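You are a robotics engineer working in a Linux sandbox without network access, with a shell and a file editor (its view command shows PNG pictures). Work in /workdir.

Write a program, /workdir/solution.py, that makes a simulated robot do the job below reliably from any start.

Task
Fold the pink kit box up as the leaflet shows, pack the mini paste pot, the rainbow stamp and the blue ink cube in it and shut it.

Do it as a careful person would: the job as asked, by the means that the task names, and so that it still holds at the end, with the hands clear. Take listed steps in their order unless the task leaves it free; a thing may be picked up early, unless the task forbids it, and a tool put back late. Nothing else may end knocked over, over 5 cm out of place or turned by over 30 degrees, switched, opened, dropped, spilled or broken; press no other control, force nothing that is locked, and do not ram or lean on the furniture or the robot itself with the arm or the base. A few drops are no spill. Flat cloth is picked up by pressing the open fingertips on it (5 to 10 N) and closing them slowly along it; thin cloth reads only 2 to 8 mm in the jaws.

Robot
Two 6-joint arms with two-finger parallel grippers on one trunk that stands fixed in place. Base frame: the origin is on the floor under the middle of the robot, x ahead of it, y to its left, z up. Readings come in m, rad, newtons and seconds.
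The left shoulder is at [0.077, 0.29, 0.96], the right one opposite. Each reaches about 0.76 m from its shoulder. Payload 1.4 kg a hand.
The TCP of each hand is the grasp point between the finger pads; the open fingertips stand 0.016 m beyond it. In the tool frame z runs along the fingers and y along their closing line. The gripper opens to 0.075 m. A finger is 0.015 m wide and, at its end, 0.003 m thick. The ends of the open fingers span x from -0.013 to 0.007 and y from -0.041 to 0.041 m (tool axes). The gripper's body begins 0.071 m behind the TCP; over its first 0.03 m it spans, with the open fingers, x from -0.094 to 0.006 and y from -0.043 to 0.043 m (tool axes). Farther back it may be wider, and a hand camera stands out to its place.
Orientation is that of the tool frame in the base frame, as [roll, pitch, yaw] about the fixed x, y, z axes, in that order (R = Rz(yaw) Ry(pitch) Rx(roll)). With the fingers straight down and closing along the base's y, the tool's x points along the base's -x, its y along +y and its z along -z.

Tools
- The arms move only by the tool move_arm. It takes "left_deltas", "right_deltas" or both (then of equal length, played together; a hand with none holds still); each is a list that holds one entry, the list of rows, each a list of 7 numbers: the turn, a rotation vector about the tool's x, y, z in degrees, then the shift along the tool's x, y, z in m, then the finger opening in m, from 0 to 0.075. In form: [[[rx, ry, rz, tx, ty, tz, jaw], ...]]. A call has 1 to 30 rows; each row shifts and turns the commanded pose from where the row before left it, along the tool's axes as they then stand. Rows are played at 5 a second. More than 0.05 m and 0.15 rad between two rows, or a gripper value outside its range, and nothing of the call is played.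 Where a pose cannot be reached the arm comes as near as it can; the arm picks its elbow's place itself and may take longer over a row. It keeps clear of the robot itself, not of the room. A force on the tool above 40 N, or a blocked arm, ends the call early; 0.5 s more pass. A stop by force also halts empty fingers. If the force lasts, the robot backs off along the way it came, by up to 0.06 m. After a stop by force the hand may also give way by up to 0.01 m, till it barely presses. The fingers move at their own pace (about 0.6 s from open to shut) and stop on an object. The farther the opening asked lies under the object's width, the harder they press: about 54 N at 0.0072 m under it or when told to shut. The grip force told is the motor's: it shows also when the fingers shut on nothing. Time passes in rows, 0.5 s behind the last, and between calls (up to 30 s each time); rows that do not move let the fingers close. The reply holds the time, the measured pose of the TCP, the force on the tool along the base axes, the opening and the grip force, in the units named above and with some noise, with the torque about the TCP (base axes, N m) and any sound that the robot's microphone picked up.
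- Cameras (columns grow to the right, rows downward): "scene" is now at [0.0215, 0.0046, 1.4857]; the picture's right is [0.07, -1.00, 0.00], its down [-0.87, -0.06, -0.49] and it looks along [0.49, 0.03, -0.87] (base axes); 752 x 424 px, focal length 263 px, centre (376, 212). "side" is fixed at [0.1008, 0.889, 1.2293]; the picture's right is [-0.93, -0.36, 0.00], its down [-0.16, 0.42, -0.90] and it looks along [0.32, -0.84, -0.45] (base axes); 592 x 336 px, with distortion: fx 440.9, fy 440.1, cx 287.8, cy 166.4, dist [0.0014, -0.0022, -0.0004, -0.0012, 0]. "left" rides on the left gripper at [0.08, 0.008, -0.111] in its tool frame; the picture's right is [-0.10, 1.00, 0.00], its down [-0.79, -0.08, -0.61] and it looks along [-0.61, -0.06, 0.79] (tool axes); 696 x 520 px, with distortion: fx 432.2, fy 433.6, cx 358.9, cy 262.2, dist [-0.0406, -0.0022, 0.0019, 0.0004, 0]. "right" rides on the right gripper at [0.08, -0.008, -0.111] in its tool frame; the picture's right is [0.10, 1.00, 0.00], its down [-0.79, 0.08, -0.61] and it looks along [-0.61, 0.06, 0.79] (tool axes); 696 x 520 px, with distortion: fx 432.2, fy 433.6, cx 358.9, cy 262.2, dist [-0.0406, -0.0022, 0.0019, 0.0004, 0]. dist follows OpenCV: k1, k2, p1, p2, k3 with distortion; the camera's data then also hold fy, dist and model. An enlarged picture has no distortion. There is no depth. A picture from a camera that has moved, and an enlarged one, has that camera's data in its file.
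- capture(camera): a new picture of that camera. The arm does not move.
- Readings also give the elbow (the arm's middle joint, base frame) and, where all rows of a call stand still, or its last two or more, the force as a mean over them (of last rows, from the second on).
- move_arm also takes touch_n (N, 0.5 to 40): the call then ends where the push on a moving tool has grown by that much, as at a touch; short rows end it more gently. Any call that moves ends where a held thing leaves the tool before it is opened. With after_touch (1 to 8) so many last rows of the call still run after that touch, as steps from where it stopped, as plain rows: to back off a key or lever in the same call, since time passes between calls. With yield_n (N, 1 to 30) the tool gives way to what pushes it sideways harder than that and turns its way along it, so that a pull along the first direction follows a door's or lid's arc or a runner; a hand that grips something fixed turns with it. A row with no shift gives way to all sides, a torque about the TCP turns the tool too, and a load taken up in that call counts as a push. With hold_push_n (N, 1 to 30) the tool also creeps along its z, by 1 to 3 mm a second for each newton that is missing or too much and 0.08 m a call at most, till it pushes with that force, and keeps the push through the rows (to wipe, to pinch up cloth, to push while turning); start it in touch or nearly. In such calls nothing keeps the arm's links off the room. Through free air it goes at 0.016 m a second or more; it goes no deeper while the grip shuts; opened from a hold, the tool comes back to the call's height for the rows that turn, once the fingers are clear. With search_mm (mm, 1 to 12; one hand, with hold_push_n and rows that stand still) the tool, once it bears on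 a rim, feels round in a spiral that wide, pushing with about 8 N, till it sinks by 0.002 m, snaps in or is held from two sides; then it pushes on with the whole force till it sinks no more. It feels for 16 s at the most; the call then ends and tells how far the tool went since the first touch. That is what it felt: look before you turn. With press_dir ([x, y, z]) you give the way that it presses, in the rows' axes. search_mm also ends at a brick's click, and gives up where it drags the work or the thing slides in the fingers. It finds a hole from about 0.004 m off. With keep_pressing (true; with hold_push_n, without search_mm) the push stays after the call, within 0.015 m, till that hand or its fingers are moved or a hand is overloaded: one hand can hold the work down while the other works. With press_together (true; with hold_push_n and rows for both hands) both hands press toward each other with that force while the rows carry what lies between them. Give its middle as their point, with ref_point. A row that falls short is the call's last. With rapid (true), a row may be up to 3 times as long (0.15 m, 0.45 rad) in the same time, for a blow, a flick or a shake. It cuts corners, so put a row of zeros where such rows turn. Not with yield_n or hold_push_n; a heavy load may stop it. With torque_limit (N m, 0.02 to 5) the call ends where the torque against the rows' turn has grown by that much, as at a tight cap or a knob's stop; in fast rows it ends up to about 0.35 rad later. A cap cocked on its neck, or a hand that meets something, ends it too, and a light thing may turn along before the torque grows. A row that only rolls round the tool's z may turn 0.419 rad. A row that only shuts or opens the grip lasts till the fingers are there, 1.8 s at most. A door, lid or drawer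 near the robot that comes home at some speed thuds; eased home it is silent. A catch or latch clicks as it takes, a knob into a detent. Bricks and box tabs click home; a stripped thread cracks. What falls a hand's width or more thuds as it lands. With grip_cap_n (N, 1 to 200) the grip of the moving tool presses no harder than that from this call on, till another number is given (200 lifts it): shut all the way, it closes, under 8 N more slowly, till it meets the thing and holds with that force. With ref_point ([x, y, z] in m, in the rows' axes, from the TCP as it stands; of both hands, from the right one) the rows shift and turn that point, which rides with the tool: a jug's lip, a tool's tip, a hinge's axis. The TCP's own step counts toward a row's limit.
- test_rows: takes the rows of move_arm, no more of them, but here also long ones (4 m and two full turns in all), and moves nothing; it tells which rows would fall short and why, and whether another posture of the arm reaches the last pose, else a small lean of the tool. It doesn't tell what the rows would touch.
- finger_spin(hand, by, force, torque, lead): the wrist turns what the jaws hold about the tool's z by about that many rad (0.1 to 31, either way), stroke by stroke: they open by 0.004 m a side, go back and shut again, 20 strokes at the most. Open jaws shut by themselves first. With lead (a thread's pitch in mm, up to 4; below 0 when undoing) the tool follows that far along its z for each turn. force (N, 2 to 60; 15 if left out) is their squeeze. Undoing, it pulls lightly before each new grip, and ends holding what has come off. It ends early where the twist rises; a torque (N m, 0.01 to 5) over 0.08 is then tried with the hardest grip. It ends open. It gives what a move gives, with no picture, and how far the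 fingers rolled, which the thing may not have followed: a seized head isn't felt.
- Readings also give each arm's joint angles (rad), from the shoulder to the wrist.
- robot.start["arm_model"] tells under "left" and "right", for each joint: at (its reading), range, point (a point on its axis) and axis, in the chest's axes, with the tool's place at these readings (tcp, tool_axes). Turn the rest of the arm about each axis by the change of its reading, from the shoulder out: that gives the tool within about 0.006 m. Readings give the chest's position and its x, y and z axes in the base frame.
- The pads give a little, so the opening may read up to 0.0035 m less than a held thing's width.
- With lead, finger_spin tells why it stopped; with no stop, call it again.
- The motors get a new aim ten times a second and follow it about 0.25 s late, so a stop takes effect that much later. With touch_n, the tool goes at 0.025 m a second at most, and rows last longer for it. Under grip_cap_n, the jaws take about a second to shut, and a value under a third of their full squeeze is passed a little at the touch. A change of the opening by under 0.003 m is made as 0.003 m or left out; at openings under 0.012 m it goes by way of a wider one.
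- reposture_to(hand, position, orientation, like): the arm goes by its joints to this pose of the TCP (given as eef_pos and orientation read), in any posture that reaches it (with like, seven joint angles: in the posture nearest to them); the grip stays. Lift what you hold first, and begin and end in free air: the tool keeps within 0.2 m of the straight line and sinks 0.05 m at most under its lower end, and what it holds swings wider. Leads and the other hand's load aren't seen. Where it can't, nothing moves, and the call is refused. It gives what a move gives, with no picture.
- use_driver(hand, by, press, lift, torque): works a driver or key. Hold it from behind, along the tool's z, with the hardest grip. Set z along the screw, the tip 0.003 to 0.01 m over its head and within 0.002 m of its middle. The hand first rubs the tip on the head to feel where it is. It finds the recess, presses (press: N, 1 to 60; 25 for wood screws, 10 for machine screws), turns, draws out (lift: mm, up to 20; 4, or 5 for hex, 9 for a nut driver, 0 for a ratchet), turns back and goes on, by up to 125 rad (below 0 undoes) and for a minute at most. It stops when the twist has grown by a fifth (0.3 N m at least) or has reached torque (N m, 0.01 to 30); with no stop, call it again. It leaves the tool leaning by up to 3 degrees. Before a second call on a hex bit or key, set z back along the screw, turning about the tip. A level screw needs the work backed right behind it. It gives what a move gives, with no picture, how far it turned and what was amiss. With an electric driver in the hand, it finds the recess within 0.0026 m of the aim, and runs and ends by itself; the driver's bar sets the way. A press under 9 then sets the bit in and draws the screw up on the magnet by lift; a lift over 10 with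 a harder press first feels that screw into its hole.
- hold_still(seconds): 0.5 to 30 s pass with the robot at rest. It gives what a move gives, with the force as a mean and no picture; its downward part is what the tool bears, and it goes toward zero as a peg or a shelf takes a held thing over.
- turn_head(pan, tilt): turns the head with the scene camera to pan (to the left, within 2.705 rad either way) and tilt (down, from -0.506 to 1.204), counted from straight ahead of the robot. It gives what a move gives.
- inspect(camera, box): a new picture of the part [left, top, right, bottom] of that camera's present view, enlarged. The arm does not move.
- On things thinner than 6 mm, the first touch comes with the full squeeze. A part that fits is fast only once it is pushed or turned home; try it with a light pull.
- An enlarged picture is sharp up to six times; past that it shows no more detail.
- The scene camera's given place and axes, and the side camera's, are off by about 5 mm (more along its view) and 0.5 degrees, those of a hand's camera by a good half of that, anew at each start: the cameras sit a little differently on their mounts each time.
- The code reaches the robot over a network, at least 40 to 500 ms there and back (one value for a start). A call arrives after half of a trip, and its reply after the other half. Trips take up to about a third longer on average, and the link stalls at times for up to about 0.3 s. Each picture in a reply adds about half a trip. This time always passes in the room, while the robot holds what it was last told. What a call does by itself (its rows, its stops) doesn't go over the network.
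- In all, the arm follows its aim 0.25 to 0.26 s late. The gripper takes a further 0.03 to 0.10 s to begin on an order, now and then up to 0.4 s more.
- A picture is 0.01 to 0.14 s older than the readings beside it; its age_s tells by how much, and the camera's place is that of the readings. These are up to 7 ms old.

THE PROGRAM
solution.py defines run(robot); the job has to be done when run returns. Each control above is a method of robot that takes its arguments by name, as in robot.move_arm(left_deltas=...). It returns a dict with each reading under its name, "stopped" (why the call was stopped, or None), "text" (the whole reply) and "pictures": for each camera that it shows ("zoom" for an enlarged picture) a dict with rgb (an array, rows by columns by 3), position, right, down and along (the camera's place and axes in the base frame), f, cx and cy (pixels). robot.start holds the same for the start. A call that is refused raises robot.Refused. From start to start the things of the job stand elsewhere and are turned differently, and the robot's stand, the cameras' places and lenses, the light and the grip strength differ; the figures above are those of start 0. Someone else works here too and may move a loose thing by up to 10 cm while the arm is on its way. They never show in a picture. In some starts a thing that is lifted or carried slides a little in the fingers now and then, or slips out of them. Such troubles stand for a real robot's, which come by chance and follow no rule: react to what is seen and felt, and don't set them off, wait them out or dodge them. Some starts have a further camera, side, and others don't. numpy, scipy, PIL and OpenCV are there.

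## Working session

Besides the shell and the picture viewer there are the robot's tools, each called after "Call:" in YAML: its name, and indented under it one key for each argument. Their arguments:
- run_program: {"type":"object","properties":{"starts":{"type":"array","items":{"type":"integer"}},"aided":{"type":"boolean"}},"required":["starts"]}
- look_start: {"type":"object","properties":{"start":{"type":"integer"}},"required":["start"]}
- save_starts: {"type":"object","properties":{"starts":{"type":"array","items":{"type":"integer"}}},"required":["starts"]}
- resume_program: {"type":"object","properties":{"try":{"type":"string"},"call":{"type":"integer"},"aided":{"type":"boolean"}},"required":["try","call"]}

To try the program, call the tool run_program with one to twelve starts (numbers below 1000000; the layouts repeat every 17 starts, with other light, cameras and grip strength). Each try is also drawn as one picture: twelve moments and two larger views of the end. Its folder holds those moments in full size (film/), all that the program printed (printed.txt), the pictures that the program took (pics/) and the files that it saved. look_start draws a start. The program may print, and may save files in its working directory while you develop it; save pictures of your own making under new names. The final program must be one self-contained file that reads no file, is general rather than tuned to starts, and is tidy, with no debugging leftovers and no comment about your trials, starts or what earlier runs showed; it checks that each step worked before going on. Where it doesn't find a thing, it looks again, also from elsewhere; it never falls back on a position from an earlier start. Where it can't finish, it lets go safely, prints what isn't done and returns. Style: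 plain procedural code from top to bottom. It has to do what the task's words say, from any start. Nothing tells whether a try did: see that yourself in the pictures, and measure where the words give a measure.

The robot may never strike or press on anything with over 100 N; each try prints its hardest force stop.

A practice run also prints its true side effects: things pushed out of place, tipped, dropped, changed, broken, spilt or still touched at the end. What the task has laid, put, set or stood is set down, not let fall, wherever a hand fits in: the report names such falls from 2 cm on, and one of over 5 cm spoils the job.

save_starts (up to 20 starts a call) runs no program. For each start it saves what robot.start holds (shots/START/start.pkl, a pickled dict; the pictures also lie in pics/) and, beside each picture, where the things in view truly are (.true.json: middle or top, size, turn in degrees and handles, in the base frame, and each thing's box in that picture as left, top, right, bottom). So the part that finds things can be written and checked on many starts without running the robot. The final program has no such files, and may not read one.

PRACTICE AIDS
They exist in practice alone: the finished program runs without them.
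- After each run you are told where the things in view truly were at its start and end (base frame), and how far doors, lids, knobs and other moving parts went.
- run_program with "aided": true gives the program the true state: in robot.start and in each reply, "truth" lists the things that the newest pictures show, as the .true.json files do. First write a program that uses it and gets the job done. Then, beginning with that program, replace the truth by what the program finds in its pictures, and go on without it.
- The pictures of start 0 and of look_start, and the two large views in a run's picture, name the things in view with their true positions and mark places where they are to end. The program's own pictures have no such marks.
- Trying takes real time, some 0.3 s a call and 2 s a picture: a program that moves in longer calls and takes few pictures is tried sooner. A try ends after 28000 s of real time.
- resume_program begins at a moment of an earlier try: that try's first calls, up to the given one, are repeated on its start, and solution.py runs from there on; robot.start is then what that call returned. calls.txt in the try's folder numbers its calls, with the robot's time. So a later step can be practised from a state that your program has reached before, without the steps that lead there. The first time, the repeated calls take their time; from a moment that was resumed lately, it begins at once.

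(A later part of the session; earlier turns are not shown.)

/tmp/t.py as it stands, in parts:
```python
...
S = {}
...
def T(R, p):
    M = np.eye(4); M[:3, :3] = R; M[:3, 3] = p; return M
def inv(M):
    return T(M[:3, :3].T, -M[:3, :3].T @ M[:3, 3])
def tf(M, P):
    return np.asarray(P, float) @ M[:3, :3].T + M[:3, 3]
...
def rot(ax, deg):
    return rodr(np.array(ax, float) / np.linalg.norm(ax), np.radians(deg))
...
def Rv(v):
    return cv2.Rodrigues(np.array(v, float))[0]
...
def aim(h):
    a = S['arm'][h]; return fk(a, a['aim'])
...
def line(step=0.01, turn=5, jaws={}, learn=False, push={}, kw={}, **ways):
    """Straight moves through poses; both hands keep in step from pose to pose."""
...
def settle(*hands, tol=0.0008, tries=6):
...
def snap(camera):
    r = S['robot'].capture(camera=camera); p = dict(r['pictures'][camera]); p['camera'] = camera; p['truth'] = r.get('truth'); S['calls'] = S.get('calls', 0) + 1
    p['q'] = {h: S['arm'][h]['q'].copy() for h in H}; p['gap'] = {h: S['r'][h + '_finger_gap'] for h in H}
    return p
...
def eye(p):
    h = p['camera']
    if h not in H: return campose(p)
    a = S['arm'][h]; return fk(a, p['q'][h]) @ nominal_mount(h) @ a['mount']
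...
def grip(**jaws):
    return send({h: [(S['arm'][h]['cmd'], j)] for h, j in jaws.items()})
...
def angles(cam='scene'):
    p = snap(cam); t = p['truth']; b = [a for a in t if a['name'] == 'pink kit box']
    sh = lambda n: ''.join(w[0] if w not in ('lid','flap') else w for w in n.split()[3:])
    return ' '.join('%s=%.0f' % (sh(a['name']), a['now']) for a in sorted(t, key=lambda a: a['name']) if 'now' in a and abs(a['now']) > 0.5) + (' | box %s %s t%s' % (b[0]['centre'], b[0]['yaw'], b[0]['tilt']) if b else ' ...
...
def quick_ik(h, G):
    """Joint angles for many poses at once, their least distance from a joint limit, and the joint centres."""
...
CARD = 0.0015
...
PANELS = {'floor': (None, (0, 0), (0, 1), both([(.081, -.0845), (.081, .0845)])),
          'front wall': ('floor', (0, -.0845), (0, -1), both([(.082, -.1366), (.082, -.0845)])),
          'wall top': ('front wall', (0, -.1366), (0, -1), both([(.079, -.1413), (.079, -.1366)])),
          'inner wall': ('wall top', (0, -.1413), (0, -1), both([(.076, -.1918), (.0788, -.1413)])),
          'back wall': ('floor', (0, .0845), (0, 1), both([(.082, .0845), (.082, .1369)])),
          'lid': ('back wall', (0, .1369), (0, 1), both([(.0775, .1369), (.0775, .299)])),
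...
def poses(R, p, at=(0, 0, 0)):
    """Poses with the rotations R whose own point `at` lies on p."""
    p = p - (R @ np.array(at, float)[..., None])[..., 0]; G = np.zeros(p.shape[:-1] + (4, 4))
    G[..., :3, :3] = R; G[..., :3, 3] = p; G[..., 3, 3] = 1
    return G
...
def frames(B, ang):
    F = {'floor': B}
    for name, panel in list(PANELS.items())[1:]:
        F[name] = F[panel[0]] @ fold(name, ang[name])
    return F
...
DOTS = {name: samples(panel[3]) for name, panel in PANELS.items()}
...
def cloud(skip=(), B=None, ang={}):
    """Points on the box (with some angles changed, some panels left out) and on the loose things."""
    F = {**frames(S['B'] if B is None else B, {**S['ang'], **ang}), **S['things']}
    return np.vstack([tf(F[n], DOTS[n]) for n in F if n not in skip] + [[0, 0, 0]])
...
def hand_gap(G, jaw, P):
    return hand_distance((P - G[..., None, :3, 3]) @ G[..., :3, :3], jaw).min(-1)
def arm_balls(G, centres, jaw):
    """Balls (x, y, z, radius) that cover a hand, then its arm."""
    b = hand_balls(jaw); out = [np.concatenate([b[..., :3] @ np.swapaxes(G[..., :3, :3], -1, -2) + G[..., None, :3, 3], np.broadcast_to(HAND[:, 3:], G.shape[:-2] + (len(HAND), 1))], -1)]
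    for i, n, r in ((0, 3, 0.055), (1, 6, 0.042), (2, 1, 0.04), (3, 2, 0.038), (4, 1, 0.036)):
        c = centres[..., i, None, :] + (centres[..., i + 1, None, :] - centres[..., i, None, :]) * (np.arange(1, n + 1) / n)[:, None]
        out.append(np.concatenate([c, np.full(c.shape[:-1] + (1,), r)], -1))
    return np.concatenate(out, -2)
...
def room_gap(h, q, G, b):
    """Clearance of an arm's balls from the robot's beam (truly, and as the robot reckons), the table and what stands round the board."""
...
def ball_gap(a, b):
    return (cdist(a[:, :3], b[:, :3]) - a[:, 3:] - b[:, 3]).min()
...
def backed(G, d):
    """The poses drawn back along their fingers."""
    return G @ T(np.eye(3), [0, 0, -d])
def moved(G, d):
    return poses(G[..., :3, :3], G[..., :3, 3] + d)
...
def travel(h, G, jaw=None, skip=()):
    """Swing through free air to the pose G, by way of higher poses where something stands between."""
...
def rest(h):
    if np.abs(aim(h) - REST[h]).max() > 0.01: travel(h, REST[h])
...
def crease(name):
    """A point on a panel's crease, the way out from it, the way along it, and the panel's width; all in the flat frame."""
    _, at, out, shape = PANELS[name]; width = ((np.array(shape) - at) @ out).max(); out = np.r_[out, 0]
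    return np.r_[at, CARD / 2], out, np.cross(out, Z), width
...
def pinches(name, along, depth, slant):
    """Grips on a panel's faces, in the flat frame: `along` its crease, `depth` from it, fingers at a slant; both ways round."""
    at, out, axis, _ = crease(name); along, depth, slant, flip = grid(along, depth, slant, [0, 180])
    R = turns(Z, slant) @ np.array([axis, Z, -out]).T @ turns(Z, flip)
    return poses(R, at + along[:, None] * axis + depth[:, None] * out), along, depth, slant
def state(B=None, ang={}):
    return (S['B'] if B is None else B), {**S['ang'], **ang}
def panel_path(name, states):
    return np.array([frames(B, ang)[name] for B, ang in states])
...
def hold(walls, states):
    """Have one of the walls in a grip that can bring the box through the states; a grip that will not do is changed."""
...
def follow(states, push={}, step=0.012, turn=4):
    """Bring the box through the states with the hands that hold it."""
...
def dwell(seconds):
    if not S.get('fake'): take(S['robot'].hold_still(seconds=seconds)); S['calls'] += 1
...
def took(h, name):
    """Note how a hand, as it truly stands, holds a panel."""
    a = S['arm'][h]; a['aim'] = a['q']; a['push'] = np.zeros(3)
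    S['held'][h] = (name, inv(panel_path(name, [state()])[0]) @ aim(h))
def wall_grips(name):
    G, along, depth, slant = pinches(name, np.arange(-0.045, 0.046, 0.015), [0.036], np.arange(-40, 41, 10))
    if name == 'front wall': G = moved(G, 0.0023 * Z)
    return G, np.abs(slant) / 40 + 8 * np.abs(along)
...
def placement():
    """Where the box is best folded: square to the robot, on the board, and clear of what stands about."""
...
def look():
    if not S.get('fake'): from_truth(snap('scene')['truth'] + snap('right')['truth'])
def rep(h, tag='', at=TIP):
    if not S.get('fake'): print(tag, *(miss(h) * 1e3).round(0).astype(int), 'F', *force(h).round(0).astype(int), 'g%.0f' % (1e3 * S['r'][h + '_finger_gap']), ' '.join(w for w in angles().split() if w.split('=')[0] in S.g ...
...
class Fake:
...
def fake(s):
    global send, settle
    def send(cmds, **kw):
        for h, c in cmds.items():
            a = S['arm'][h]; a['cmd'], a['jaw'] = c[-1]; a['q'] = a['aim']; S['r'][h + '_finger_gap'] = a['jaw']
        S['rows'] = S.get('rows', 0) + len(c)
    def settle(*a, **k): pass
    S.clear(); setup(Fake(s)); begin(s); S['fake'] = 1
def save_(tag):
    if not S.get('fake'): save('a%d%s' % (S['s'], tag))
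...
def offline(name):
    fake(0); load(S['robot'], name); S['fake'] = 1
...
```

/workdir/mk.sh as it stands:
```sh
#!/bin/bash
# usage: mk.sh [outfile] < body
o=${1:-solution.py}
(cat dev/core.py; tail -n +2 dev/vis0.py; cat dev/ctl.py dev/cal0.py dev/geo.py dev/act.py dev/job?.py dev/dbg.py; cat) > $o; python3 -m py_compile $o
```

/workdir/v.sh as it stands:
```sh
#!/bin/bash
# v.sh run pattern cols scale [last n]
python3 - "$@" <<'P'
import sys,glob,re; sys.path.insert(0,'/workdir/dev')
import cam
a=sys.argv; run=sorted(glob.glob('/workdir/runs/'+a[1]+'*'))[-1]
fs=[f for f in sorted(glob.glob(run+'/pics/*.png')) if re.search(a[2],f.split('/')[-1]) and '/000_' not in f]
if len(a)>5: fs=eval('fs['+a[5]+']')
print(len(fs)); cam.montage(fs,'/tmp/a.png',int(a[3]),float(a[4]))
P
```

```bash
cd /workdir; ./mk.sh /tmp/t.py <<'E'
offline('a5tray'); S['ang'].update({'left back ear':94,'right back ear':94})
import itertools
fg,fc=wall_grips('front wall')
for name in ('left lid wing','right lid wing'):
    at,out,axis,_=crease(name)
    grips,along,depth,slant=pinches(name,np.array([.037,.052])*axis[1],[.03,.036],np.arange(-90,91,15))
    back=-grips[:,:3,2]; k=back[:,1]>0.5; grips,along,depth,slant=grips[k],along[k]*axis[1]+.218,depth[k],np.abs(slant[k])
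    print(name)
    for x,y,yaw in itertools.product([.34,.39,.44],[0,.06],[0,15,30,45,60]):
      res=[]
      for b0,l0,b1,l1 in itertools.product([42],[0],[20,42,65,88],[0,30]):
        B=T(rot(Z,yaw),[x,y,.738])
        st=[state(B,{name:t*155,'back wall':b0+(b1-b0)*t,'lid':l0+(l1-l0)*t}) for t in np.linspace(0,1,7)]
        G=panel_path(name,st)@grips[:,None]; G=np.concatenate([backed(G[:,:1],.04),G],1)
        q,room,c=quick_ik('left',G); per=room; room=room.min(1); room[np.abs(np.diff(q,axis=1)).max((1,2))>1.5]=-1
        for i in np.argsort(-room)[:6]:
            if room[i]<0.1: break
            b=arm_balls(G[i],c[i],.006); fx=room_gap('left',q[i],G[i],b).min()
            gap=min(hand_gap(G[i,j+1],.002,cloud([name,'flap'],*st[j])) for j in (0,6)); gf=hand_gap(G[i,-1],.002,tf(frames(*st[-1])['flap'],DOTS['flap']))
            if fx>0.005 and gap>0: res.append((round(room[i],2),b1,l1,'grip',along[i].round(3),depth[i],slant[i],int(np.sign(grips[i,2,1])),'gap',round(gap*1e3),round(gf*1e3),'p',per[i].argmin()))
      if res: print(x,y,yaw,len(res),*max(res))
E
time python3 /tmp/t.py
```

```text
left lid wing
right lid wing
0.34 0 15 14 0.31 88 0 grip 0.27 0.036 90.0 -1 gap 3 0 p 7
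0.34 0 30 24 0.51 65 0 grip 0.27 0.036 75.0 -1 gap 5 0 p 1
0.34 0 45 29 0.46 65 0 grip 0.27 0.036 60.0 -1 gap 7 0 p 1
0.34 0 60 14 0.36 42 0 grip 0.27 0.036 45.0 -1 gap 5 0 p 1
0.34 0.06 15 2 0.2 65 30 grip 0.27 0.036 90.0 -1 gap 3 0 p 7
0.34 0.06 30 21 0.43 88 0 grip 0.27 0.036 90.0 -1 gap 3 0 p 7
0.34 0.06 45 28 0.53 65 0 grip 0.27 0.036 75.0 -1 gap 5 0 p 1
0.34 0.06 60 26 0.44 65 0 grip 0.27 0.036 60.0 -1 gap 7 0 p 0
0.39 0 15 10 0.22 88 0 grip 0.27 0.036 90.0 -1 gap 3 0 p 7
0.39 0 30 25 0.51 65 0 grip 0.27 0.036 75.0 -1 gap 5 0 p 1
0.39 0 45 28 0.51 65 0 grip 0.27 0.036 75.0 -1 gap 5 0 p 0
0.39 0 60 25 0.35 65 0 grip 0.27 0.036 60.0 -1 gap 7 0 p 1
0.39 0.06 15 1 0.12 65 30 grip 0.27 0.036 90.0 -1 gap 3 0 p 7
0.39 0.06 30 23 0.39 88 0 grip 0.27 0.036 90.0 -1 gap 3 0 p 7
0.39 0.06 45 25 0.51 65 0 grip 0.27 0.036 75.0 -1 gap 5 0 p 1
0.39 0.06 60 30 0.45 65 0 grip 0.27 0.036 60.0 -1 gap 7 0 p 1
0.44 0 15 1 0.16 88 0 grip 0.27 0.036 90.0 -1 gap 3 0 p 7
0.44 0 30 26 0.45 65 0 grip 0.255 0.036 75.0 -1 gap 1 0 p 7
0.44 0 45 26 0.52 65 0 grip 0.27 0.036 90.0 -1 gap 3 0 p 1
0.44 0 60 28 0.42 65 0 grip 0.27 0.036 60.0 -1 gap 7 0 p 0
0.44 0.06 30 22 0.33 88 0 grip 0.255 0.03 75.0 -1 gap 1 0 p 0
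0.44 0.06 45 24 0.52 65 0 grip 0.27 0.036 90.0 -1 gap 3 0 p 7
0.44 0.06 60 29 0.44 65 0 grip 0.27 0.036 75.0 -1 gap 5 0 p 1
real	0m6.781s
user	0m6.825s
sys	0m0.080s
```

```bash
cd /workdir; ./mk.sh /tmp/t.py <<'E'
offline('a5tray'); S['ang'].update({'left back ear':94,'right back ear':94})
import itertools
for name in ('left lid wing',):
    at,out,axis,_=crease(name)
    grips,along,depth,slant=pinches(name,np.array([.052])*axis[1],[.036],np.arange(-90,91,15))
    back=-grips[:,:3,2]; k=back[:,1]>0.2; grips,along,depth,slant=grips[k],along[k]*axis[1]+.218,depth[k],np.abs(slant[k])
    for yaw in (0,15,30):
        B=T(rot(Z,yaw),[.39,.06,.738])
        st=[state(B,{name:t*155,'back wall':42+(55-42)*t,'lid':0}) for t in np.linspace(0,1,3)]
        G=panel_path(name,st)@grips[:,None]
        q,room,c=quick_ik('left',G)
        for i in range(len(G)):
            if slant[i] in (30,60,90): print(yaw,slant[i],int(np.sign(grips[i,2,1])),*[str(np.degrees(v[1:]).round().astype(int)) for v in q[i]],(room_gap('left',q[i],G[i],arm_balls(G[i],c[i],.006))*1e3).round())
E
time python3 /tmp/t.py
```

```text
0 90.0 1 [ 10 140  61  50 137] [  -2  128   59   48 -110] [ 17 108  58  54 -30] [ 34. 128. 124.]
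0 90.0 -1 [ 22 122  60  46 -32] [ 14 125  57  50  53] [  5 128  55  55 140] [ 70. 125. 119.]
0 60.0 1 [-13 168  23  35 157] [ -8 130  50  79 -84] [ 41  79  89  68 -35] [ -9. 126. 107.]
0 60.0 -1 [ -2 150  24  35 -14] [ -4 130  50  77  75] [ 25 100  86  72 137] [ 21. 128. 121.]
0 30.0 1 [ 154  184  138   54 -145] [  3 126  54 110 -64] [ 65  50 117  80 -36] [-66. 111.  77.]
0 30.0 -1 [-17 183 -40  35  20] [ -7 129  54 109  97] [ 48  71 114  86 139] [-31. 127. 100.]
15 90.0 1 [-19 163  53  43 157] [-24 145  43  51 -78] [  0 128  44  55 -10] [ 10.  93. 103.]
15 90.0 -1 [  1 147  42  42 -13] [ -8 148  42  48  74] [-17 147  44  55 165] [45. 59. 70.]
15 60.0 1 [-126  180   79   60 -139] [-15 135  48  85 -57] [ 27 100  76  62 -21] [-70.  98. 119.]
15 60.0 -1 [-41 173  21  41  10] [-21 143  49  80  99] [ 10 119  76  64 153] [ 15.  91. 121.]
15 30.0 1 [ 11 187 -30 158 -53] [  7 122  62 107 -39] [ 52  75 103  70 -28] [-25.  99.  95.]
15 30.0 -1 [-152  179   84   83   48] [-10 131  65 109 126] [ 35  93 104  75 148] [-70.  96. 114.]
30 90.0 1 [-104  176   63   76 -104] [-41 155  31  68 -39] [-17 144  33  61  15] [-26.  54.  95.]
30 90.0 -1 [-37 170  30  44  23] [-43 167  34  54 113] [ -42  160   36   66 -155] [ 6. 20. 46.]
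30 60.0 1 [-27 174  26 143 -35] [-15 135  48  92 -28] [ 13 118  62  57  -3] [-18.  67.  95.]
30 60.0 -1 [-110  177   62  106   77] [-33 149  52  88 136] [ -7 135  66  57 177] [-51.  58.  84.]
30 30.0 1 [ 28 149  46 151   7] [ 13 115  69 102 -17] [ 41  94  91  59 -17] [-37.  66.  93.]
30 30.0 -1 [   4  164   61  148 -168] [ -6 128  74 104 156] [ 23 110  94  62 160] [-30.  63.  93.]
real	0m0.495s
user	0m0.587s
sys	0m0.067s
```

```bash
cd /workdir; cat > /tmp/opt.txt <<'E'
offline('a5tray'); S['ang'].update({'left back ear':94,'right back ear':94}); S['board']=T(np.eye(3),[.42,.1,.738])
import itertools,sys
def tray(x,y,yaw,roll=0,pitch=0):
    B=T(rot(Z,yaw)@rot(X,pitch)@rot(Y,roll),[x,y,0]); return moved(B,(.742-tf(B,DOTS['floor'])[:,2].min())*Z)
def grip_on(name,al,r,sl,flip):
    at,out,axis,_=crease(name); sg=axis[1] if 'wing' in name else 1
    return pinches(name,[al*sg],[r],[sl*SL.get(name,1)])[0][flip]
SL={}
for n in ('left lid wing','right lid wing'):
    SL[n]=1
    if -grip_on(n,0,.03,60,0)[1,2]<0: SL[n]=-1
def score(name,p,flip,RG,end,b0,l0,show=False):
    al,r,sl,x0,y0,w0,x1,y1,w1,b1,l1,ro0,ro1,pi0,pi1=p
    st=[state(tray(x0+(x1-x0)*t,y0+(y1-y0)*t,w0+(w1-w0)*t,ro0+(ro1-ro0)*t,pi0+(pi1-pi0)*t),{name:t*end,'back wall':b0+(b1-b0)*t,'lid':l0+(l1-l0)*t}) for t in np.linspace(0,1,5)]
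    G=panel_path(name,st)@grip_on(name,al,r,sl,flip); G=np.concatenate([backed(G[:1],.045),G])
    R=panel_path('front wall',st)@RG
    q,room,c=quick_ik('left',G); qr,rr,cr=quick_ik('right',R)
    jump=max(0,np.abs(np.diff(q,axis=0)).max()-1.3)
    b=arm_balls(G,c,.01); br=arm_balls(R,cr,.006)
    fx=min(room_gap('left',q,G,b).min(),room_gap('right',qr,R,br).min())
    gap=min(hand_gap(G[j+1],.002,cloud([name],*st[j])) for j in (3,4)) if name=='flap' else hand_gap(G[-1],.002,cloud([name,'flap'],*st[-1]))
    apart=min(ball_gap(u,v) for u,v in zip(b[1:],br))
    m=min(room.min(),rr.min())
    cost=-min(m,.5)+jump+20*max(0,.03-fx)+60*max(0,.005-gap)+10*max(0,.06-apart)+0.002*(abs(w1-w0)+abs(ro0)+abs(ro1)+pi0+pi1)+0.001*abs(w0-15)+0.5*(abs(x1-x0)+abs(y1-y0))+np.hypot(x0-.39,y0-.05)
    if show: print(name,'flip',flip,'cost %.2f'%cost,'room %.2f R %.2f'%(room.min(),rr.min()),'fx %.0f gap %.0f apart %.0f'%(fx*1e3,gap*1e3,apart*1e3),'| grip %.3f %.3f %.0f'%(al,r,sl),'| from %.2f %.2f %.0f ro %.0f pi %.0f to %.2f %.2f %.0f ro %.0f pi %.0f bw %.0f lid %.0f'%(x0,y0,w0,ro0,pi0,x1,y1,w1,ro1,pi1,b1,l1),np.degrees(q[1,1:]).round(),np.degrees(q[-1,1:]).round())
    return cost
def es(f,lo,hi,n=40,gen=25,seed=0):
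    rng=np.random.default_rng(seed); lo,hi=np.array(lo,float),np.array(hi,float)
    P=rng.uniform(size=(n*6,len(lo)))
    for g in range(gen):
        c=np.array([f(lo+p*(hi-lo)) for p in P]); k=np.argsort(c)[:n//4]; E=P[k]; bestp=E[0]
        P=np.vstack([E[:3],np.clip(E[rng.integers(len(E),size=n)]+0.7*(E[rng.integers(len(E),size=n)]-E[rng.integers(len(E),size=n)])+0.02*rng.normal(size=(n,len(lo))),0,1)])
    return lo+bestp*(hi-lo)
E
(cat /tmp/opt.txt; cat <<'E'
name=sys.argv[1]; flat=int(sys.argv[2])
RG=moved(pinches('front wall',[0],[.036],[0])[0],0.0023*Z)
R=frames(tray(.39,.05,15),S['ang'])['front wall']@RG; RG=RG[quick_ik('right',R)[1].argmax()]
for flip in (0,1):
    t=0 if flat else 1
    lo=[.02,.028,0,.33,-.03,-25,.33,-.03,-25,15,0,-40*t,-40*t,0,0]; hi=[.054,.038,90,.45,.1,50,.45,.1,50,88,45,40*t,40*t,30*t,30*t]
    f=lambda p,show=False: score(name,p,flip,RG,152,42,0,show)
    f(es(f,lo,hi),True)
E
) | ./mk.sh /tmp/t.py; export OMP_NUM_THREADS=1; time ( (python3 /tmp/t.py 'left lid wing' 1; python3 /tmp/t.py 'left lid wing' 0) > /tmp/o1 & (python3 /tmp/t.py 'right lid wing' 1; python3 /tmp/t.py 'right lid wing' 0) > /tmp/o2; wait); cat /tmp/o1 /tmp/o2
```

```text
left lid wing flip 0 cost 0.41 room 0.53 R 0.51 fx -11 gap 9 apart 108 | grip 0.054 0.037 71 | from 0.36 0.03 46 ro 0 pi 0 to 0.36 0.04 40 ro 0 pi 0 bw 62 lid 2 [  6. 145.  35. 139. -13.] [ -5. 129.  50.  66.  32.]
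left lid wing flip 1 cost -0.09 room 0.46 R 0.70 fx 31 gap 0 apart 241 | grip 0.030 0.032 90 | from 0.36 0.05 6 ro 0 pi 0 to 0.36 0.08 2 ro 0 pi 0 bw 16 lid 11 [ 10. 142.  45.  43. -23.] [ 43. 126.  62.  44.  92.]
left lid wing flip 0 cost -0.39 room 0.50 R 0.83 fx 41 gap 5 apart 132 | grip 0.046 0.031 68 | from 0.37 0.01 19 ro -1 pi 20 to 0.37 0.01 19 ro -9 pi 1 bw 36 lid 24 [-36. 146.  44. 112. -89.] [  2. 124.  52.  69.   6.]
left lid wing flip 1 cost -0.08 room 0.51 R 0.74 fx 45 gap 0 apart 225 | grip 0.023 0.036 81 | from 0.39 0.05 2 ro -0 pi 4 to 0.40 0.06 -10 ro -26 pi 1 bw 25 lid 12 [  3. 140.  37.  44. -11.] [ 31. 121.  54.  46.  89.]
right lid wing flip 0 cost 0.46 room -0.38 R 0.51 fx 45 gap 6 apart 103 | grip 0.051 0.035 36 | from 0.35 0.07 34 ro 0 pi 0 to 0.36 0.06 34 ro 0 pi 0 bw 22 lid 32 [ 44. 100. 100.  58. 140.] [-29. 158.  27. 128.  97.]
right lid wing flip 1 cost -0.46 room 0.50 R 0.54 fx 45 gap 5 apart 124 | grip 0.054 0.032 81 | from 0.38 0.04 30 ro 0 pi 0 to 0.38 0.03 32 ro 0 pi 0 bw 38 lid 32 [ 25. 117.  43.  41.   2.] [ -6. 129.  41.  89. -89.]
right lid wing flip 0 cost 0.49 room 0.07 R 0.72 fx 36 gap 0 apart 185 | grip 0.041 0.030 90 | from 0.41 0.09 -18 ro -40 pi 0 to 0.43 -0.03 -6 ro -0 pi 9 bw 20 lid 38 [ 35.  91.  69.  31. 114.] [58. 39. 82. 67. 32.]
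right lid wing flip 1 cost -0.38 room 0.54 R 0.61 fx 45 gap 6 apart 107 | grip 0.054 0.032 76 | from 0.37 -0.00 38 ro -1 pi 10 to 0.37 -0.01 39 ro -1 pi 3 bw 35 lid 35 [  6. 123.  44.  50.  26.] [  2. 119.  49. 101. -67.]
real	0m50.717s
user	1m39.468s
sys	0m0.217s
```

```bash
cd /workdir; ./mk.sh /tmp/t.py <<'E'
for s in range(17):
    fake(s); S['verbose']=0; P=placement(); b=S['board']; B=S['B']
    yaw=lambda M: round(np.degrees(np.arctan2(M[1,0],M[0,0])))
    c=T(rot(Z,25),[.38,.03,.738]); cor=tf(c,[[sx*.081,sy*.0845,0] for sx in (1,-1) for sy in (1,-1)])
    print(s,'board',b[:2,3].round(2),yaw(b),'blank',B[:2,3].round(2),yaw(B),'place',P[:2,3].round(2),yaw(P),'std u,v',tf(inv(b),c[:3,3])[:2].round(2),'things',*[M[:2,3].round(2) for M in S['things'].values()])
E
python3 /tmp/t.py
```

```text
0 board [0.37 0.1 ] 46 blank [0.32 0.09] 34 place [0.38 0.04] 21 std u,v [-0.04 -0.06] things [ 0.41 -0.17] [ 0.5  -0.22] [0.64 0.04]
1 board [0.37 0.17] -1 blank [0.37 0.16] -1 place [0.39 0.07] 3 std u,v [ 0.01 -0.14] things [ 0.44 -0.16] [ 0.36 -0.17] [ 0.23 -0.16]
2 board [0.34 0.12] 47 blank [0.35 0.1 ] 47 place [0.38 0.04] 24 std u,v [-0.04 -0.08] things [0.59 0.06] [ 0.41 -0.12] [ 0.6  -0.06]
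3 board [0.31 0.14] 47 blank [0.32 0.13] 47 place [0.38 0.03] 24 std u,v [-0.03 -0.12] things [0.59 0.07] [ 0.5  -0.17] [ 0.37 -0.13]
4 board [0.4  0.08] 45 blank [0.4  0.07] 45 place [0.38 0.04] 21 std u,v [-0.04 -0.02] things [ 0.54 -0.18] [ 0.44 -0.16] [ 0.68 -0.02]
5 board [0.44 0.12] 0 blank [0.43 0.11] 0 place [0.39 0.06] 0 std u,v [-0.06 -0.09] things [ 0.27 -0.18] [ 0.53 -0.23] [ 0.33 -0.09]
6 board [0.48 0.16] 0 blank [0.47 0.14] -1 place [0.41 0.06] -6 std u,v [-0.1  -0.12] things [ 0.48 -0.18] [ 0.5  -0.09] [ 0.61 -0.19]
7 board [0.38 0.11] 1 blank [0.36 0.15] -4 place [0.39 0.06] 0 std u,v [-0.01 -0.08] things [ 0.28 -0.28] [ 0.34 -0.2 ] [ 0.22 -0.16]
8 board [0.38 0.1 ] 1 blank [0.35 0.13] 2 place [0.39 0.08] 0 std u,v [-0.   -0.07] things [ 0.31 -0.27] [ 0.41 -0.15] [ 0.52 -0.1 ]
9 board [0.37 0.08] 2 blank [0.38 0.11] -3 place [0.39 0.06] 0 std u,v [ 0.01 -0.05] things [ 0.55 -0.17] [ 0.56 -0.24] [ 0.28 -0.29]
10 board [0.39 0.15] 45 blank [0.33 0.19] 41 place [0.37 0.05] 6 std u,v [-0.09 -0.08] things [0.54 0.07] [ 0.43 -0.13] [ 0.59 -0.08]
11 board [0.47 0.02] 2 blank [0.47 0.01] 2 place [0.41 0.06] 0 std u,v [-0.09  0.01] things [ 0.45 -0.24] [ 0.38 -0.32] [ 0.66 -0.3 ]
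12 board [0.47 0.09] 1 blank [0.41 0.1 ] 1 place [0.41 0.06] 0 std u,v [-0.09 -0.06] things [ 0.65 -0.18] [ 0.57 -0.14] [ 0.32 -0.21]
13 board [0.35 0.2 ] 44 blank [0.35 0.19] 44 place [0.38 0.06] 6 std u,v [-0.1  -0.15] things [ 0.58 -0.04] [ 0.49 -0.  ] [ 0.39 -0.07]
14 board [0.3  0.16] 47 blank [0.3  0.15] 47 place [0.38 0.04] 24 std u,v [-0.04 -0.15] things [ 0.38 -0.12] [ 0.57 -0.08] [0.61 0.1 ]
15 board [0.43 0.17] -2 blank [0.42 0.16] -2 place [0.39 0.06] 0 std u,v [-0.04 -0.14] things [ 0.53 -0.2 ] [ 0.58 -0.14] [ 0.29 -0.19]
16 board [0.34 0.1 ] 44 blank [0.35 0.09] 44 place [0.38 0.02] 21 std u,v [-0.03 -0.08] things [ 0.38 -0.14] [0.58 0.05] [ 0.63 -0.04]
```

```bash
cd /workdir; cat >> /tmp/opt.txt <<'E'
def chor(name,grip,keys,RG,base,show=False):
    st=[]
    keys=np.array(keys,float); K=np.vstack([keys[:1]]+[a+(b-a)*t for a,b in zip(keys[:-1],keys[1:]) for t in (1/3,2/3,1)])
    for x,y,w,ro,pi,b,l,a in K: st.append(state(tray(x,y,w,ro,pi),{**base,name:a,'back wall':b,'lid':l}))
    G=panel_path(name,st)@grip; G=np.concatenate([backed(G[:1],.045),G,backed(G[-1:],.04)])
    R=panel_path('front wall',st)@RG
    q,room,c=quick_ik('left',G); qr,rr,cr=quick_ik('right',R)
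    jump=max(0,np.abs(np.diff(q,axis=0)).max()-1.3)
    b=arm_balls(G,c,.01); br=arm_balls(R,cr,.006)
    fx=min(room_gap('left',q,G,b).min(),room_gap('right',qr,R,br).min())
    j=K[:,7].argmax(); gap=hand_gap(G[j+1],.002,cloud([name] if name=='flap' else [name,'flap'],*st[j]))
    apart=min(ball_gap(u,v) for u,v in zip(b[1::3],br[::3]))
    m=min(room.min(),rr.min())
    cost=-min(m,.5)+jump+20*max(0,.03-fx)+60*max(0,.005-gap)+10*max(0,.06-apart)
    if show: print(name,'cost %.2f'%cost,'room',room[1::3].round(2),'%.2f R %.2f'%(room.min(),rr.min()),'fx %.0f gap %.0f apart %.0f'%(fx*1e3,gap*1e3,apart*1e3)); print(np.c_[keys,np.degrees(q[1::3,1:])].round(2))
    return cost
RG=moved(pinches('front wall',[0],[.036],[0])[0],0.0023*Z)
R=frames(tray(.39,.05,15),S['ang'])['front wall']@RG; RG=RG[quick_ik('right',R)[1].argmax()]
E
(cat /tmp/opt.txt; cat <<'E'
job=sys.argv[1]; P=[.38,.03,25]
for flip in (0,1):
  if job=='far':
    name='right lid wing'
    def f(p,show=False):
        al,r,sl,pi,b1,l1,w2=p; 
        if show: print('grip',p[:3].round(3),flip)
        return chor(name,grip_on(name,al,r,sl,flip),[P+[0,pi,-3,-1,0],P+[0,0,pi,0,0],P+[0,0,86,0,w2],P+[0,0,b1,l1,152],P+[0,0,44,l1/2,88]],RG,{},show)+0.002*w2
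    f(es(f,[.02,.028,30,25,25,0,0],[.054,.038,90,55,86,45,40],24,14),True)
  if job=='near':
    name='left lid wing'
    def f(p,show=False):
        al,r,sl,pi,b1,l1,w0,w1=p; 
        if show: print('grip',p[:3].round(3),flip)
        return chor(name,grip_on(name,al,r,sl,flip),[P[:2]+[w0,0,pi,41,15,0],P[:2]+[w1,0,0,b1,l1,152],P[:2]+[w1,0,0,44,max(17,l1/2),88]],RG,{'right lid wing':88},show)+0.003*(pi+abs(w0-25)+abs(w1-25))
    f(es(f,[.02,.028,30,0,30,5,5,5],[.054,.038,90,25,86,45,40,40],24,20),True)
  if job=='flap':
    name='flap'
    def f(p,show=False):
        al,r,sl,pi,b1,l1,w0,w1=p; 
        if show: print('grip',p[:3].round(3),flip)
        return chor(name,grip_on(name,al,r,sl,flip),[P[:2]+[w0,0,pi,41,15,0],P[:2]+[w1,0,0,b1,l1,120],P[:2]+[w1,0,0,44,max(17,l1/2),65]],RG,{'right lid wing':88,'left lid wing':88},show)+0.003*(pi+abs(w0-25)+abs(w1-25))
    f(es(f,[-.05,.025,-70,0,25,0,5,5],[.05,.035,70,25,86,45,40,40],24,20),True)
E
) | ./mk.sh /tmp/t.py; export OMP_NUM_THREADS=1; time ( (python3 /tmp/t.py far) > /tmp/o1 & (python3 /tmp/t.py near; python3 /tmp/t.py flap) > /tmp/o2; wait); cat /tmp/o1 /tmp/o2
```

```text
grip [ 0.05   0.037 30.   ] 0
right lid wing cost 1.15 room [-0.72 -0.55 -1.08  0.33 -0.19] -1.08 R 0.59 fx 35 gap 7 apart 53
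[[  0.38   0.03  25.     0.    30.35  -3.    -1.     0.    63.19  63.74 129.23  57.55 119.69]
 [  0.38   0.03  25.     0.     0.    30.35   0.     0.    71.22  63.67 119.4   58.99 124.04]
 [  0.38   0.03  25.     0.     0.    86.     0.    34.56  77.51  13.74 147.47  79.81 179.99]
 [  0.38   0.03  25.     0.     0.    68.38   5.68 152.     9.61 115.8   50.49 142.23  99.08]
 [  0.38   0.03  25.     0.     0.    44.     2.84  88.    18.9  100.47  73.95 101.11 128.67]]
grip [ 0.054  0.037 90.   ] 1
right lid wing cost -0.23 room [0.32 0.39 0.23 0.31 0.83] 0.23 R 0.59 fx 35 gap 5 apart 90
[[   0.38    0.03   25.      0.     33.39   -3.     -1.      0.     21.19  111.96   46.7    28.81   -0.06]
 [   0.38    0.03   25.      0.      0.     33.39    0.      0.     30.9   117.39   32.36   32.81   -0.94]
 [   0.38    0.03   25.      0.      0.     86.      0.      3.33   38.05   65.95   74.84   85.92   34.53]
 [   0.38    0.03   25.      0.      0.     52.86   26.15  152.      7.32  110.76   54.42   82.3  -100.14]
 [   0.38    0.03   25.      0.      0.     44.     13.07   88.      5.21  116.69   40.32   61.79  -52.6 ]]
grip [ 0.047  0.035 72.876] 0
left lid wing cost -0.50 room [0.51 0.53 0.67] 0.50 R 0.59 fx 44 gap 6 apart 116
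[[  0.38   0.03  29.07   0.     8.69  41.    15.     0.   -26.44 146.05  42.42 112.61 -73.69]
 [  0.38   0.03  24.57   0.     0.    53.1   13.45 152.    10.11 114.02  57.73  67.66  11.43]
 [  0.38   0.03  24.57   0.     0.    44.    17.    88.    -4.04 124.2   49.88  84.71 -26.02]]
grip [ 0.054  0.036 50.873] 1
left lid wing cost 0.06 room [0.19 0.02 0.01] -0.03 R 0.60 fx 32 gap 4 apart 112
[[  0.38   0.03  24.14   0.     0.67  41.    15.     0.   -54.27 164.15  38.3  128.01  88.95]
 [  0.38   0.03   5.     0.     0.    30.     5.13 152.    33.21 107.04  82.76  66.39 117.04]
 [  0.38   0.03   5.     0.     0.    44.    17.    88.    -0.97 119.6   66.81  98.23 117.42]]
grip [-0.014  0.028 22.79 ] 0
flap cost 0.30 room [0.26 0.16 0.  ] 0.00 R 0.55 fx 37 gap 0 apart 62
[[   0.38    0.03   30.93    0.      0.     41.     15.      0.    -56.99  159.83   41.12  104.82 -101.5 ]
 [   0.38    0.03   15.71    0.      0.     25.     10.46  120.     36.34  121.75   79.03  135.25 -108.09]
 [   0.38    0.03   15.71    0.      0.     44.     17.     65.     10.77  115.89   77.47  124.58 -117.96]]
grip [ 0.007  0.029 30.073] 1
flap cost -0.34 room [0.78 0.35 0.54] 0.34 R 0.64 fx 43 gap 8 apart 71
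[[  0.38   0.03  25.17   0.    11.01  41.    15.     0.   -28.11 129.28  43.36  94.26  45.51]
 [  0.38   0.03   5.     0.     0.    25.08   0.   120.    26.35 122.54  31.41 149.16  16.28]
 [  0.38   0.03   5.     0.     0.    44.    17.    65.    14.62 104.01  57.17 134.12  25.05]]
real	0m34.039s
user	0m55.533s
sys	0m0.220s
```

```bash
cd /workdir; (cat /tmp/opt.txt; cat <<'E'
for name,g in (('right lid wing',(.054,.037,90,1)),('right lid wing',(.054,.037,75,1)),('right lid wing',(.05,.037,60,1)),('left lid wing',(.047,.035,73,0)),('flap',(.007,.029,30,1))):
    G=grip_on(name,*g); print(name,G[:3,0].round(2),G[:3,2].round(2),G[:3,3].round(3))
    for a in (0,30,90,120,140,152):
        F=frames(np.eye(4),{**{n:0 for n in PANELS},name:a}); M=F[name]@G
        print('  ',a,*['%s %.0f'%(n,1e3*hand_gap(M,.002,tf(F[n],DOTS[n]))) for n in ('lid','flap') if n!=name])
E
) | ./mk.sh /tmp/t.py; python3 /tmp/t.py
```

```text
right lid wing [-1.  0.  0.] [-0. -1.  0.] [0.114 0.272 0.001]
   0 lid 31 flap 28
   30 lid 31 flap 33
   90 lid 31 flap 31
   120 lid 21 flap 6
   140 lid 11 flap 0
   152 lid 5 flap 0
right lid wing [-0.97  0.26  0.  ] [-0.26 -0.97  0.  ] [0.114 0.272 0.001]
   0 lid 27 flap 41
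   30 lid 27 flap 40
   90 lid 27 flap 37
   120 lid 22 flap 21
   140 lid 15 flap 0
   152 lid 7 flap 0
right lid wing [-0.87  0.5   0.  ] [-0.5  -0.87  0.  ] [0.114 0.268 0.001]
   0 lid 24 flap 45
   30 lid 24 flap 45
   90 lid 24 flap 42
   120 lid 19 flap 33
   140 lid 14 flap 10
   152 lid 8 flap 0
left lid wing [0.96 0.29 0.  ] [ 0.29 -0.96  0.  ] [-0.112  0.265  0.001]
   0 lid 25 flap 41
   30 lid 25 flap 41
   90 lid 25 flap 37
   120 lid 20 flap 21
   140 lid 12 flap 0
   152 lid 6 flap 0
flap [-0.87 -0.5   0.  ] [ 0.5  -0.87  0.  ] [0.007 0.328 0.001]
   0 lid 12
   30 lid 12
   90 lid 12
   120 lid 8
   140 lid 6
   152 lid 2
```

```bash
cd /workdir; cat > dev/job4.py <<'E'
# ---- the lid ---------------------------------------------------------------------------------
def tray_at(yaw, pitch=0):
    """The tray's pose while the lid is worked on: on the board before the robot, or tipped onto its front edge."""
    B = poses(rot(Z, yaw) @ rot(X, pitch), np.array([0.38, 0.03, 0]))
    return moved(B, (S['board'][2, 3] + 0.003 * (pitch > 0) - tf(B, DOTS['floor'] - CARD / 2 * Z)[:, 2].min()) * Z)
def lid_state(name, yaw, pitch, back, lid, deg):
    return state(tray_at(yaw, pitch), {'back wall': back, 'lid': lid, name: deg})
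TWISTS = {'right lid wing': ((-0.057, 0.037, 90), 1), 'left lid wing': ((0.049, 0.035, -73), 0), 'flap': ((0.007, 0.029, 30), 1)}
def twist(name, states, seconds, kept):
    (along, depth, slant), flip = TWISTS[name]; grip_ = pinches(name, [along], [depth], [slant])[0][flip]
    follow(states[:1]); look(); rep('right', 'shown'); G = panel_path(name, [state()])[0] @ grip_
    travel('left', backed(G, 0.045), 0.036); snap('left'); line(left=backed(G, 0.03)); settle('left', tol=0.0015); line(left=G, step=0.007); settle('left', tol=0.0015); snap('left')
    grip(left=0); took('left', name); rep('left', 'held')
    for s in states[1:]: follow([s]); rep('left', 'go'); rep('right', '  R')
    snap('left'); dwell(seconds); rep('left', 'dwelt')
    follow([kept]); S['held'].pop('left'); grip(left=0.02); line(left=backed(aim('left'), 0.045), step=0.01); snap('left'); print(angles('left'))
E
python3 - <<'E'
import re
s=open('/workdir/dev/job1.py').read()
s=s.replace("""    S['held'][h] = (name, inv(panel_path(name, [state()])[0]) @ aim(h))
""","""    G = inv(panel_path(name, [state()])[0]) @ aim(h); y = Z * np.sign(G[2, 1])
    S['held'][h] = (name, poses(Rv(np.cross(G[:3, 1], y)) @ G[:3, :3], np.r_[G[:2, 3], CARD / 2 + 0.0023 * (name == 'front wall')]))
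""")
open('/workdir/dev/job1.py','w').write(s)
E
cat > /tmp/body.txt <<'E'
def body():
    look(); n='right lid wing'; w=S['ang'][n]; S['ang']['back wall']=0
    first=[state(moved(S['B'],.004*Z)),state(moved(tray_at(25),.004*Z)),lid_state(n,25,35,-3,-1,w)]
    h=hold(['front wall'],first); assert h=='right'; follow(first[:2])
    twist(n,[first[2],lid_state(n,25,0,35,0,w),lid_state(n,25,0,87,0,w),lid_state(n,25,0,65,15,90),lid_state(n,25,0,53,28,152)],8,lid_state(n,25,0,44,14,86))
    save_('w2'); n='left lid wing'; w=S['ang'][n]; rest('left'); look(); print(angles())
    twist(n,[lid_state(n,27,8,S['ang']['back wall'],S['ang']['lid'],w),lid_state(n,25,0,48,14,90),lid_state(n,25,0,53,14,152)],30,lid_state(n,25,0,44,14,88))
    save_('w3')
E
(cat /tmp/body.txt; echo "offline('a5wpre'); angles=lambda *a:''; snap=lambda *a:0; body(); print(S['rows'])
for n in TWISTS: print(pinches(n,*[[v] for v in TWISTS[n][0]])[0][TWISTS[n][1]][:3].round(2))") | ./mk.sh /tmp/t.py; python3 /tmp/t.py
```

```text
hold 0.0 right front wall



275
[[-1.   -0.   -0.    0.11]
 [ 0.    0.   -1.    0.28]
 [ 0.   -1.    0.    0.  ]]
[[ 0.96  0.    0.29 -0.11]
 [ 0.29  0.   -0.96  0.27]
 [ 0.    1.    0.    0.  ]]
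[[-0.87 -0.    0.5   0.01]
 [-0.5  -0.   -0.87  0.33]
 [ 0.   -1.    0.    0.  ]]
```

```bash
cd /workdir; (cat /tmp/body.txt; echo "def run(robot):
    load(robot, 'a5wpre'); S['show'] = 'fw llidw rlidw bw lid lidflap'; guard(body)") | ./mk.sh
```

```text
(no output)
```

Call:
resume_program:
  try: "046_start5"
  call: 470
  aided: true

```text
start 5: the program ran to its end; ended at 1045 s after 78 calls; force stops 0; side effects: kit box front is still touched; kit box inner is still touched; picture: runs/047_start5/film.png
truly, at the start (base frame, m): pink kit box middle [0.432, 0.108, 0.739], turned 0.0 degrees; mini paste pot middle [0.266, -0.178, 0.749], turned -130.0 degrees; pink kit box inside top [0.432, 0.11, 0.74], turned 0.0 degrees; rainbow stamp middle [0.534, -0.234, 0.749], turned 17.0 degrees; blue ink cube middle [0.327, -0.089, 0.748], turned 0.0 degrees; pink kit box left side middle [0.325, 0.108, 0.739], turned to -0.0 degrees (shut 90.0, open 0.0); pink kit box left back ear middle [0.324, 0.218, 0.739], turned to 0.0 degrees (shut 90.0, open 0.0); pink kit box left front ear middle [0.325, -0.004, 0.739], turned to -0.0 degrees (shut 90.0, open 0.0); black project board middle [0.437, 0.12, 0.734], turned -90.0 degrees; pink kit box back wall middle [0.431, 0.219, 0.739], turned to -0.0 degrees (shut 90.0, open 0.0); pink kit box front wall middle [0.432, -0.002, 0.739], turned to -0.0 degrees (shut 90.0, open 0.0); pink kit box inner wall middle [0.432, -0.059, 0.739], turned to -0.0 degrees (shut 90.0, open 0.0); pink kit box left lid wing middle [0.332, 0.329, 0.739], turned to 0.0 degrees (shut 90.0, open 0.0); pink kit box wall top middle [0.432, -0.031, 0.739], turned to -0.0 degrees (shut 90.0, open 0.0); pink kit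 box right side middle [0.539, 0.109, 0.739], turned to -0.0 degrees (shut 90.0, open 0.0); pink kit box lid middle [0.431, 0.326, 0.739], turned to 0.0 degrees (shut 90.0, open 0.0)
truly, at the end (base frame, m): pink kit box middle [0.38, 0.029, 0.739], turned 25.0 degrees; mini paste pot middle [0.266, -0.178, 0.749], turned -130.0 degrees; pink kit box inside top [0.38, 0.03, 0.74], turned 25.0 degrees; rainbow stamp middle [0.534, -0.234, 0.749], turned 17.0 degrees; blue ink cube middle [0.315, -0.257, 0.748], turned 29.0 degrees; pink kit box inner wall middle [0.414, -0.044, 0.766], turned to 92.4 degrees (shut 90.0, open 0.0); pink kit box front wall middle [0.416, -0.048, 0.765], turned to 89.6 degrees (shut 90.0, open 0.0); pink kit box wall top middle [0.415, -0.046, 0.791], turned to 88.2 degrees (shut 90.0, open 0.0); pink kit box left front ear middle [0.368, -0.067, 0.764], turned to 89.6 degrees (shut 90.0, open 0.0); pink kit box right front ear middle [0.462, -0.024, 0.765], turned to 89.6 degrees (shut 90.0, open 0.0); pink kit box left side middle [0.307, -0.005, 0.765], turned to 91.3 degrees (shut 90.0, open 0.0); pink kit box right side middle [0.454, 0.063, 0.765], turned to 89.1 degrees (shut 90.0, open 0.0); pink kit box left lid wing middle [0.204, 0.18, 0.792], turned to 20.7 degrees (shut 90.0, open 0.0); pink kit box left back ear middle [0.298, 0.08, 0.764], turned to 93.8 degrees (shut 90.0, open 0.0); pink kit box right back ear middle [0.395, 0.125, 0.765], turned to 93.6 degrees (shut 90.0, open 0.0); black project board middle [0.437, 0.12, 0.734], turned -90.0 degrees
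truly, parts that move: pink kit box left side turns from 90 (shut) to 0 (open) degrees: -0 at the start, -0 to 91.4 on the way, 91.3 at the end; pink kit box left back ear turns from 90 (shut) to 0 (open) degrees: 0 at the start, 0 to 93.9 on the way, 93.8 at the end; pink kit box left front ear turns from 90 (shut) to 0 (open) degrees: -0 at the start, -0 to 89.6 on the way, 89.6 at the end; pink kit box back wall turns from 90 (shut) to 0 (open) degrees: -0 at the start, -2.8 to 78.4 on the way, 20.3 at the end; pink kit box front wall turns from 90 (shut) to 0 (open) degrees: -0 at the start, -0 to 90.3 on the way, 89.6 at the end; pink kit box inner wall turns from 90 (shut) to 0 (open) degrees: -0 at the start, -0 to 93.5 on the way, 92.4 at the end; pink kit box left lid wing turns from 90 (shut) to 0 (open) degrees: 0 at the start, 0 to 26.1 on the way, 20.7 at the end; pink kit box wall top turns from 90 (shut) to 0 (open) degrees: -0 at the start, -0 to 88.6 on the way, 88.2 at the end
hold 0.0 right front wall
shown 1 -2 -2 F 0 0 1 g6 fw=90 lidflap=1
held 0 0 0 F -1 1 1 g1 fw=90 lid=-2 lidflap=1 rlidw=23
go 0 3 -3 F 1 -1 0 g1 fw=90 lid=11 lidflap=1 rlidw=23
  R 1 -2 1 F 0 0 0 g6 fw=90 lid=11 lidflap=1 rlidw=23
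go -1 4 0 F 0 -1 0 g1 bw=78 fw=90 lid=10 lidflap=1 rlidw=23
  R 0 -2 0 F 0 0 0 g6 bw=78 fw=90 lid=9 lidflap=1 rlidw=23
go 4 -1 1 F 0 0 -1 g1 fw=90 lid=12 lidflap=1 rlidw=88
  R 0 -2 0 F 0 0 0 g6 fw=90 lid=12 lidflap=1 rlidw=88
go 5 -3 4 F 0 0 -1 g1 bw=60 fw=90 llidw=20 lid=20 lidflap=-19 rlidw=150
  R 1 -1 0 F 0 0 0 g6 bw=60 fw=90 llidw=20 lid=20 lidflap=-19 rlidw=150
dwelt 5 -2 4 F 0 0 0 g1 fw=90 llidw=20 lid=20 lidflap=-19 rlidw=150
fw=90 iw=92 lbe=94 lfe=90 ls=91 rbe=94 rfe=90 rlidw=86 rs=89 wt=88 | box [0.381, 0.029, 0.739] 25.0 t0
saved a5w2 at call 511
bw=20 fw=90 iw=92 lbe=94 lfe=90 ls=91 rbe=94 rfe=90 rs=89 wt=88 | box [0.381, 0.029, 0.739] 25.0 t0
shown 2 -1 0 F 0 0 0 g6 bw=20 fw=90
held 0 0 0 F -8 2 9 g0 fw=90 llidw=26 lid=22 lidflap=-8
go 0 3 -1 F 0 0 2 g0 fw=90 llidw=21 lid=6
  R 1 -2 0 F 0 0 0 g6 fw=90 llidw=21 lid=6
go 0 3 -1 F -1 -1 -3 g0 fw=90 llidw=21 lid=6 rlidw=86
  R 0 -1 0 F 0 0 0 g6 fw=90 llidw=21 lid=6 rlidw=86
dwelt 0 4 -2 F -1 -2 -4 g0 fw=90 llidw=21 lid=6 rlidw=86
fw=90 iw=92 lbe=94 lfe=90 llidw=21 ls=91 rbe=94 rfe=90 rs=89 wt=88 | box [0.38, 0.029, 0.739] 25.0 t0
saved a5w3 at call 548
```

```bash
cd /workdir
./v.sh 047 left 3 0.6
```

```text
11
```

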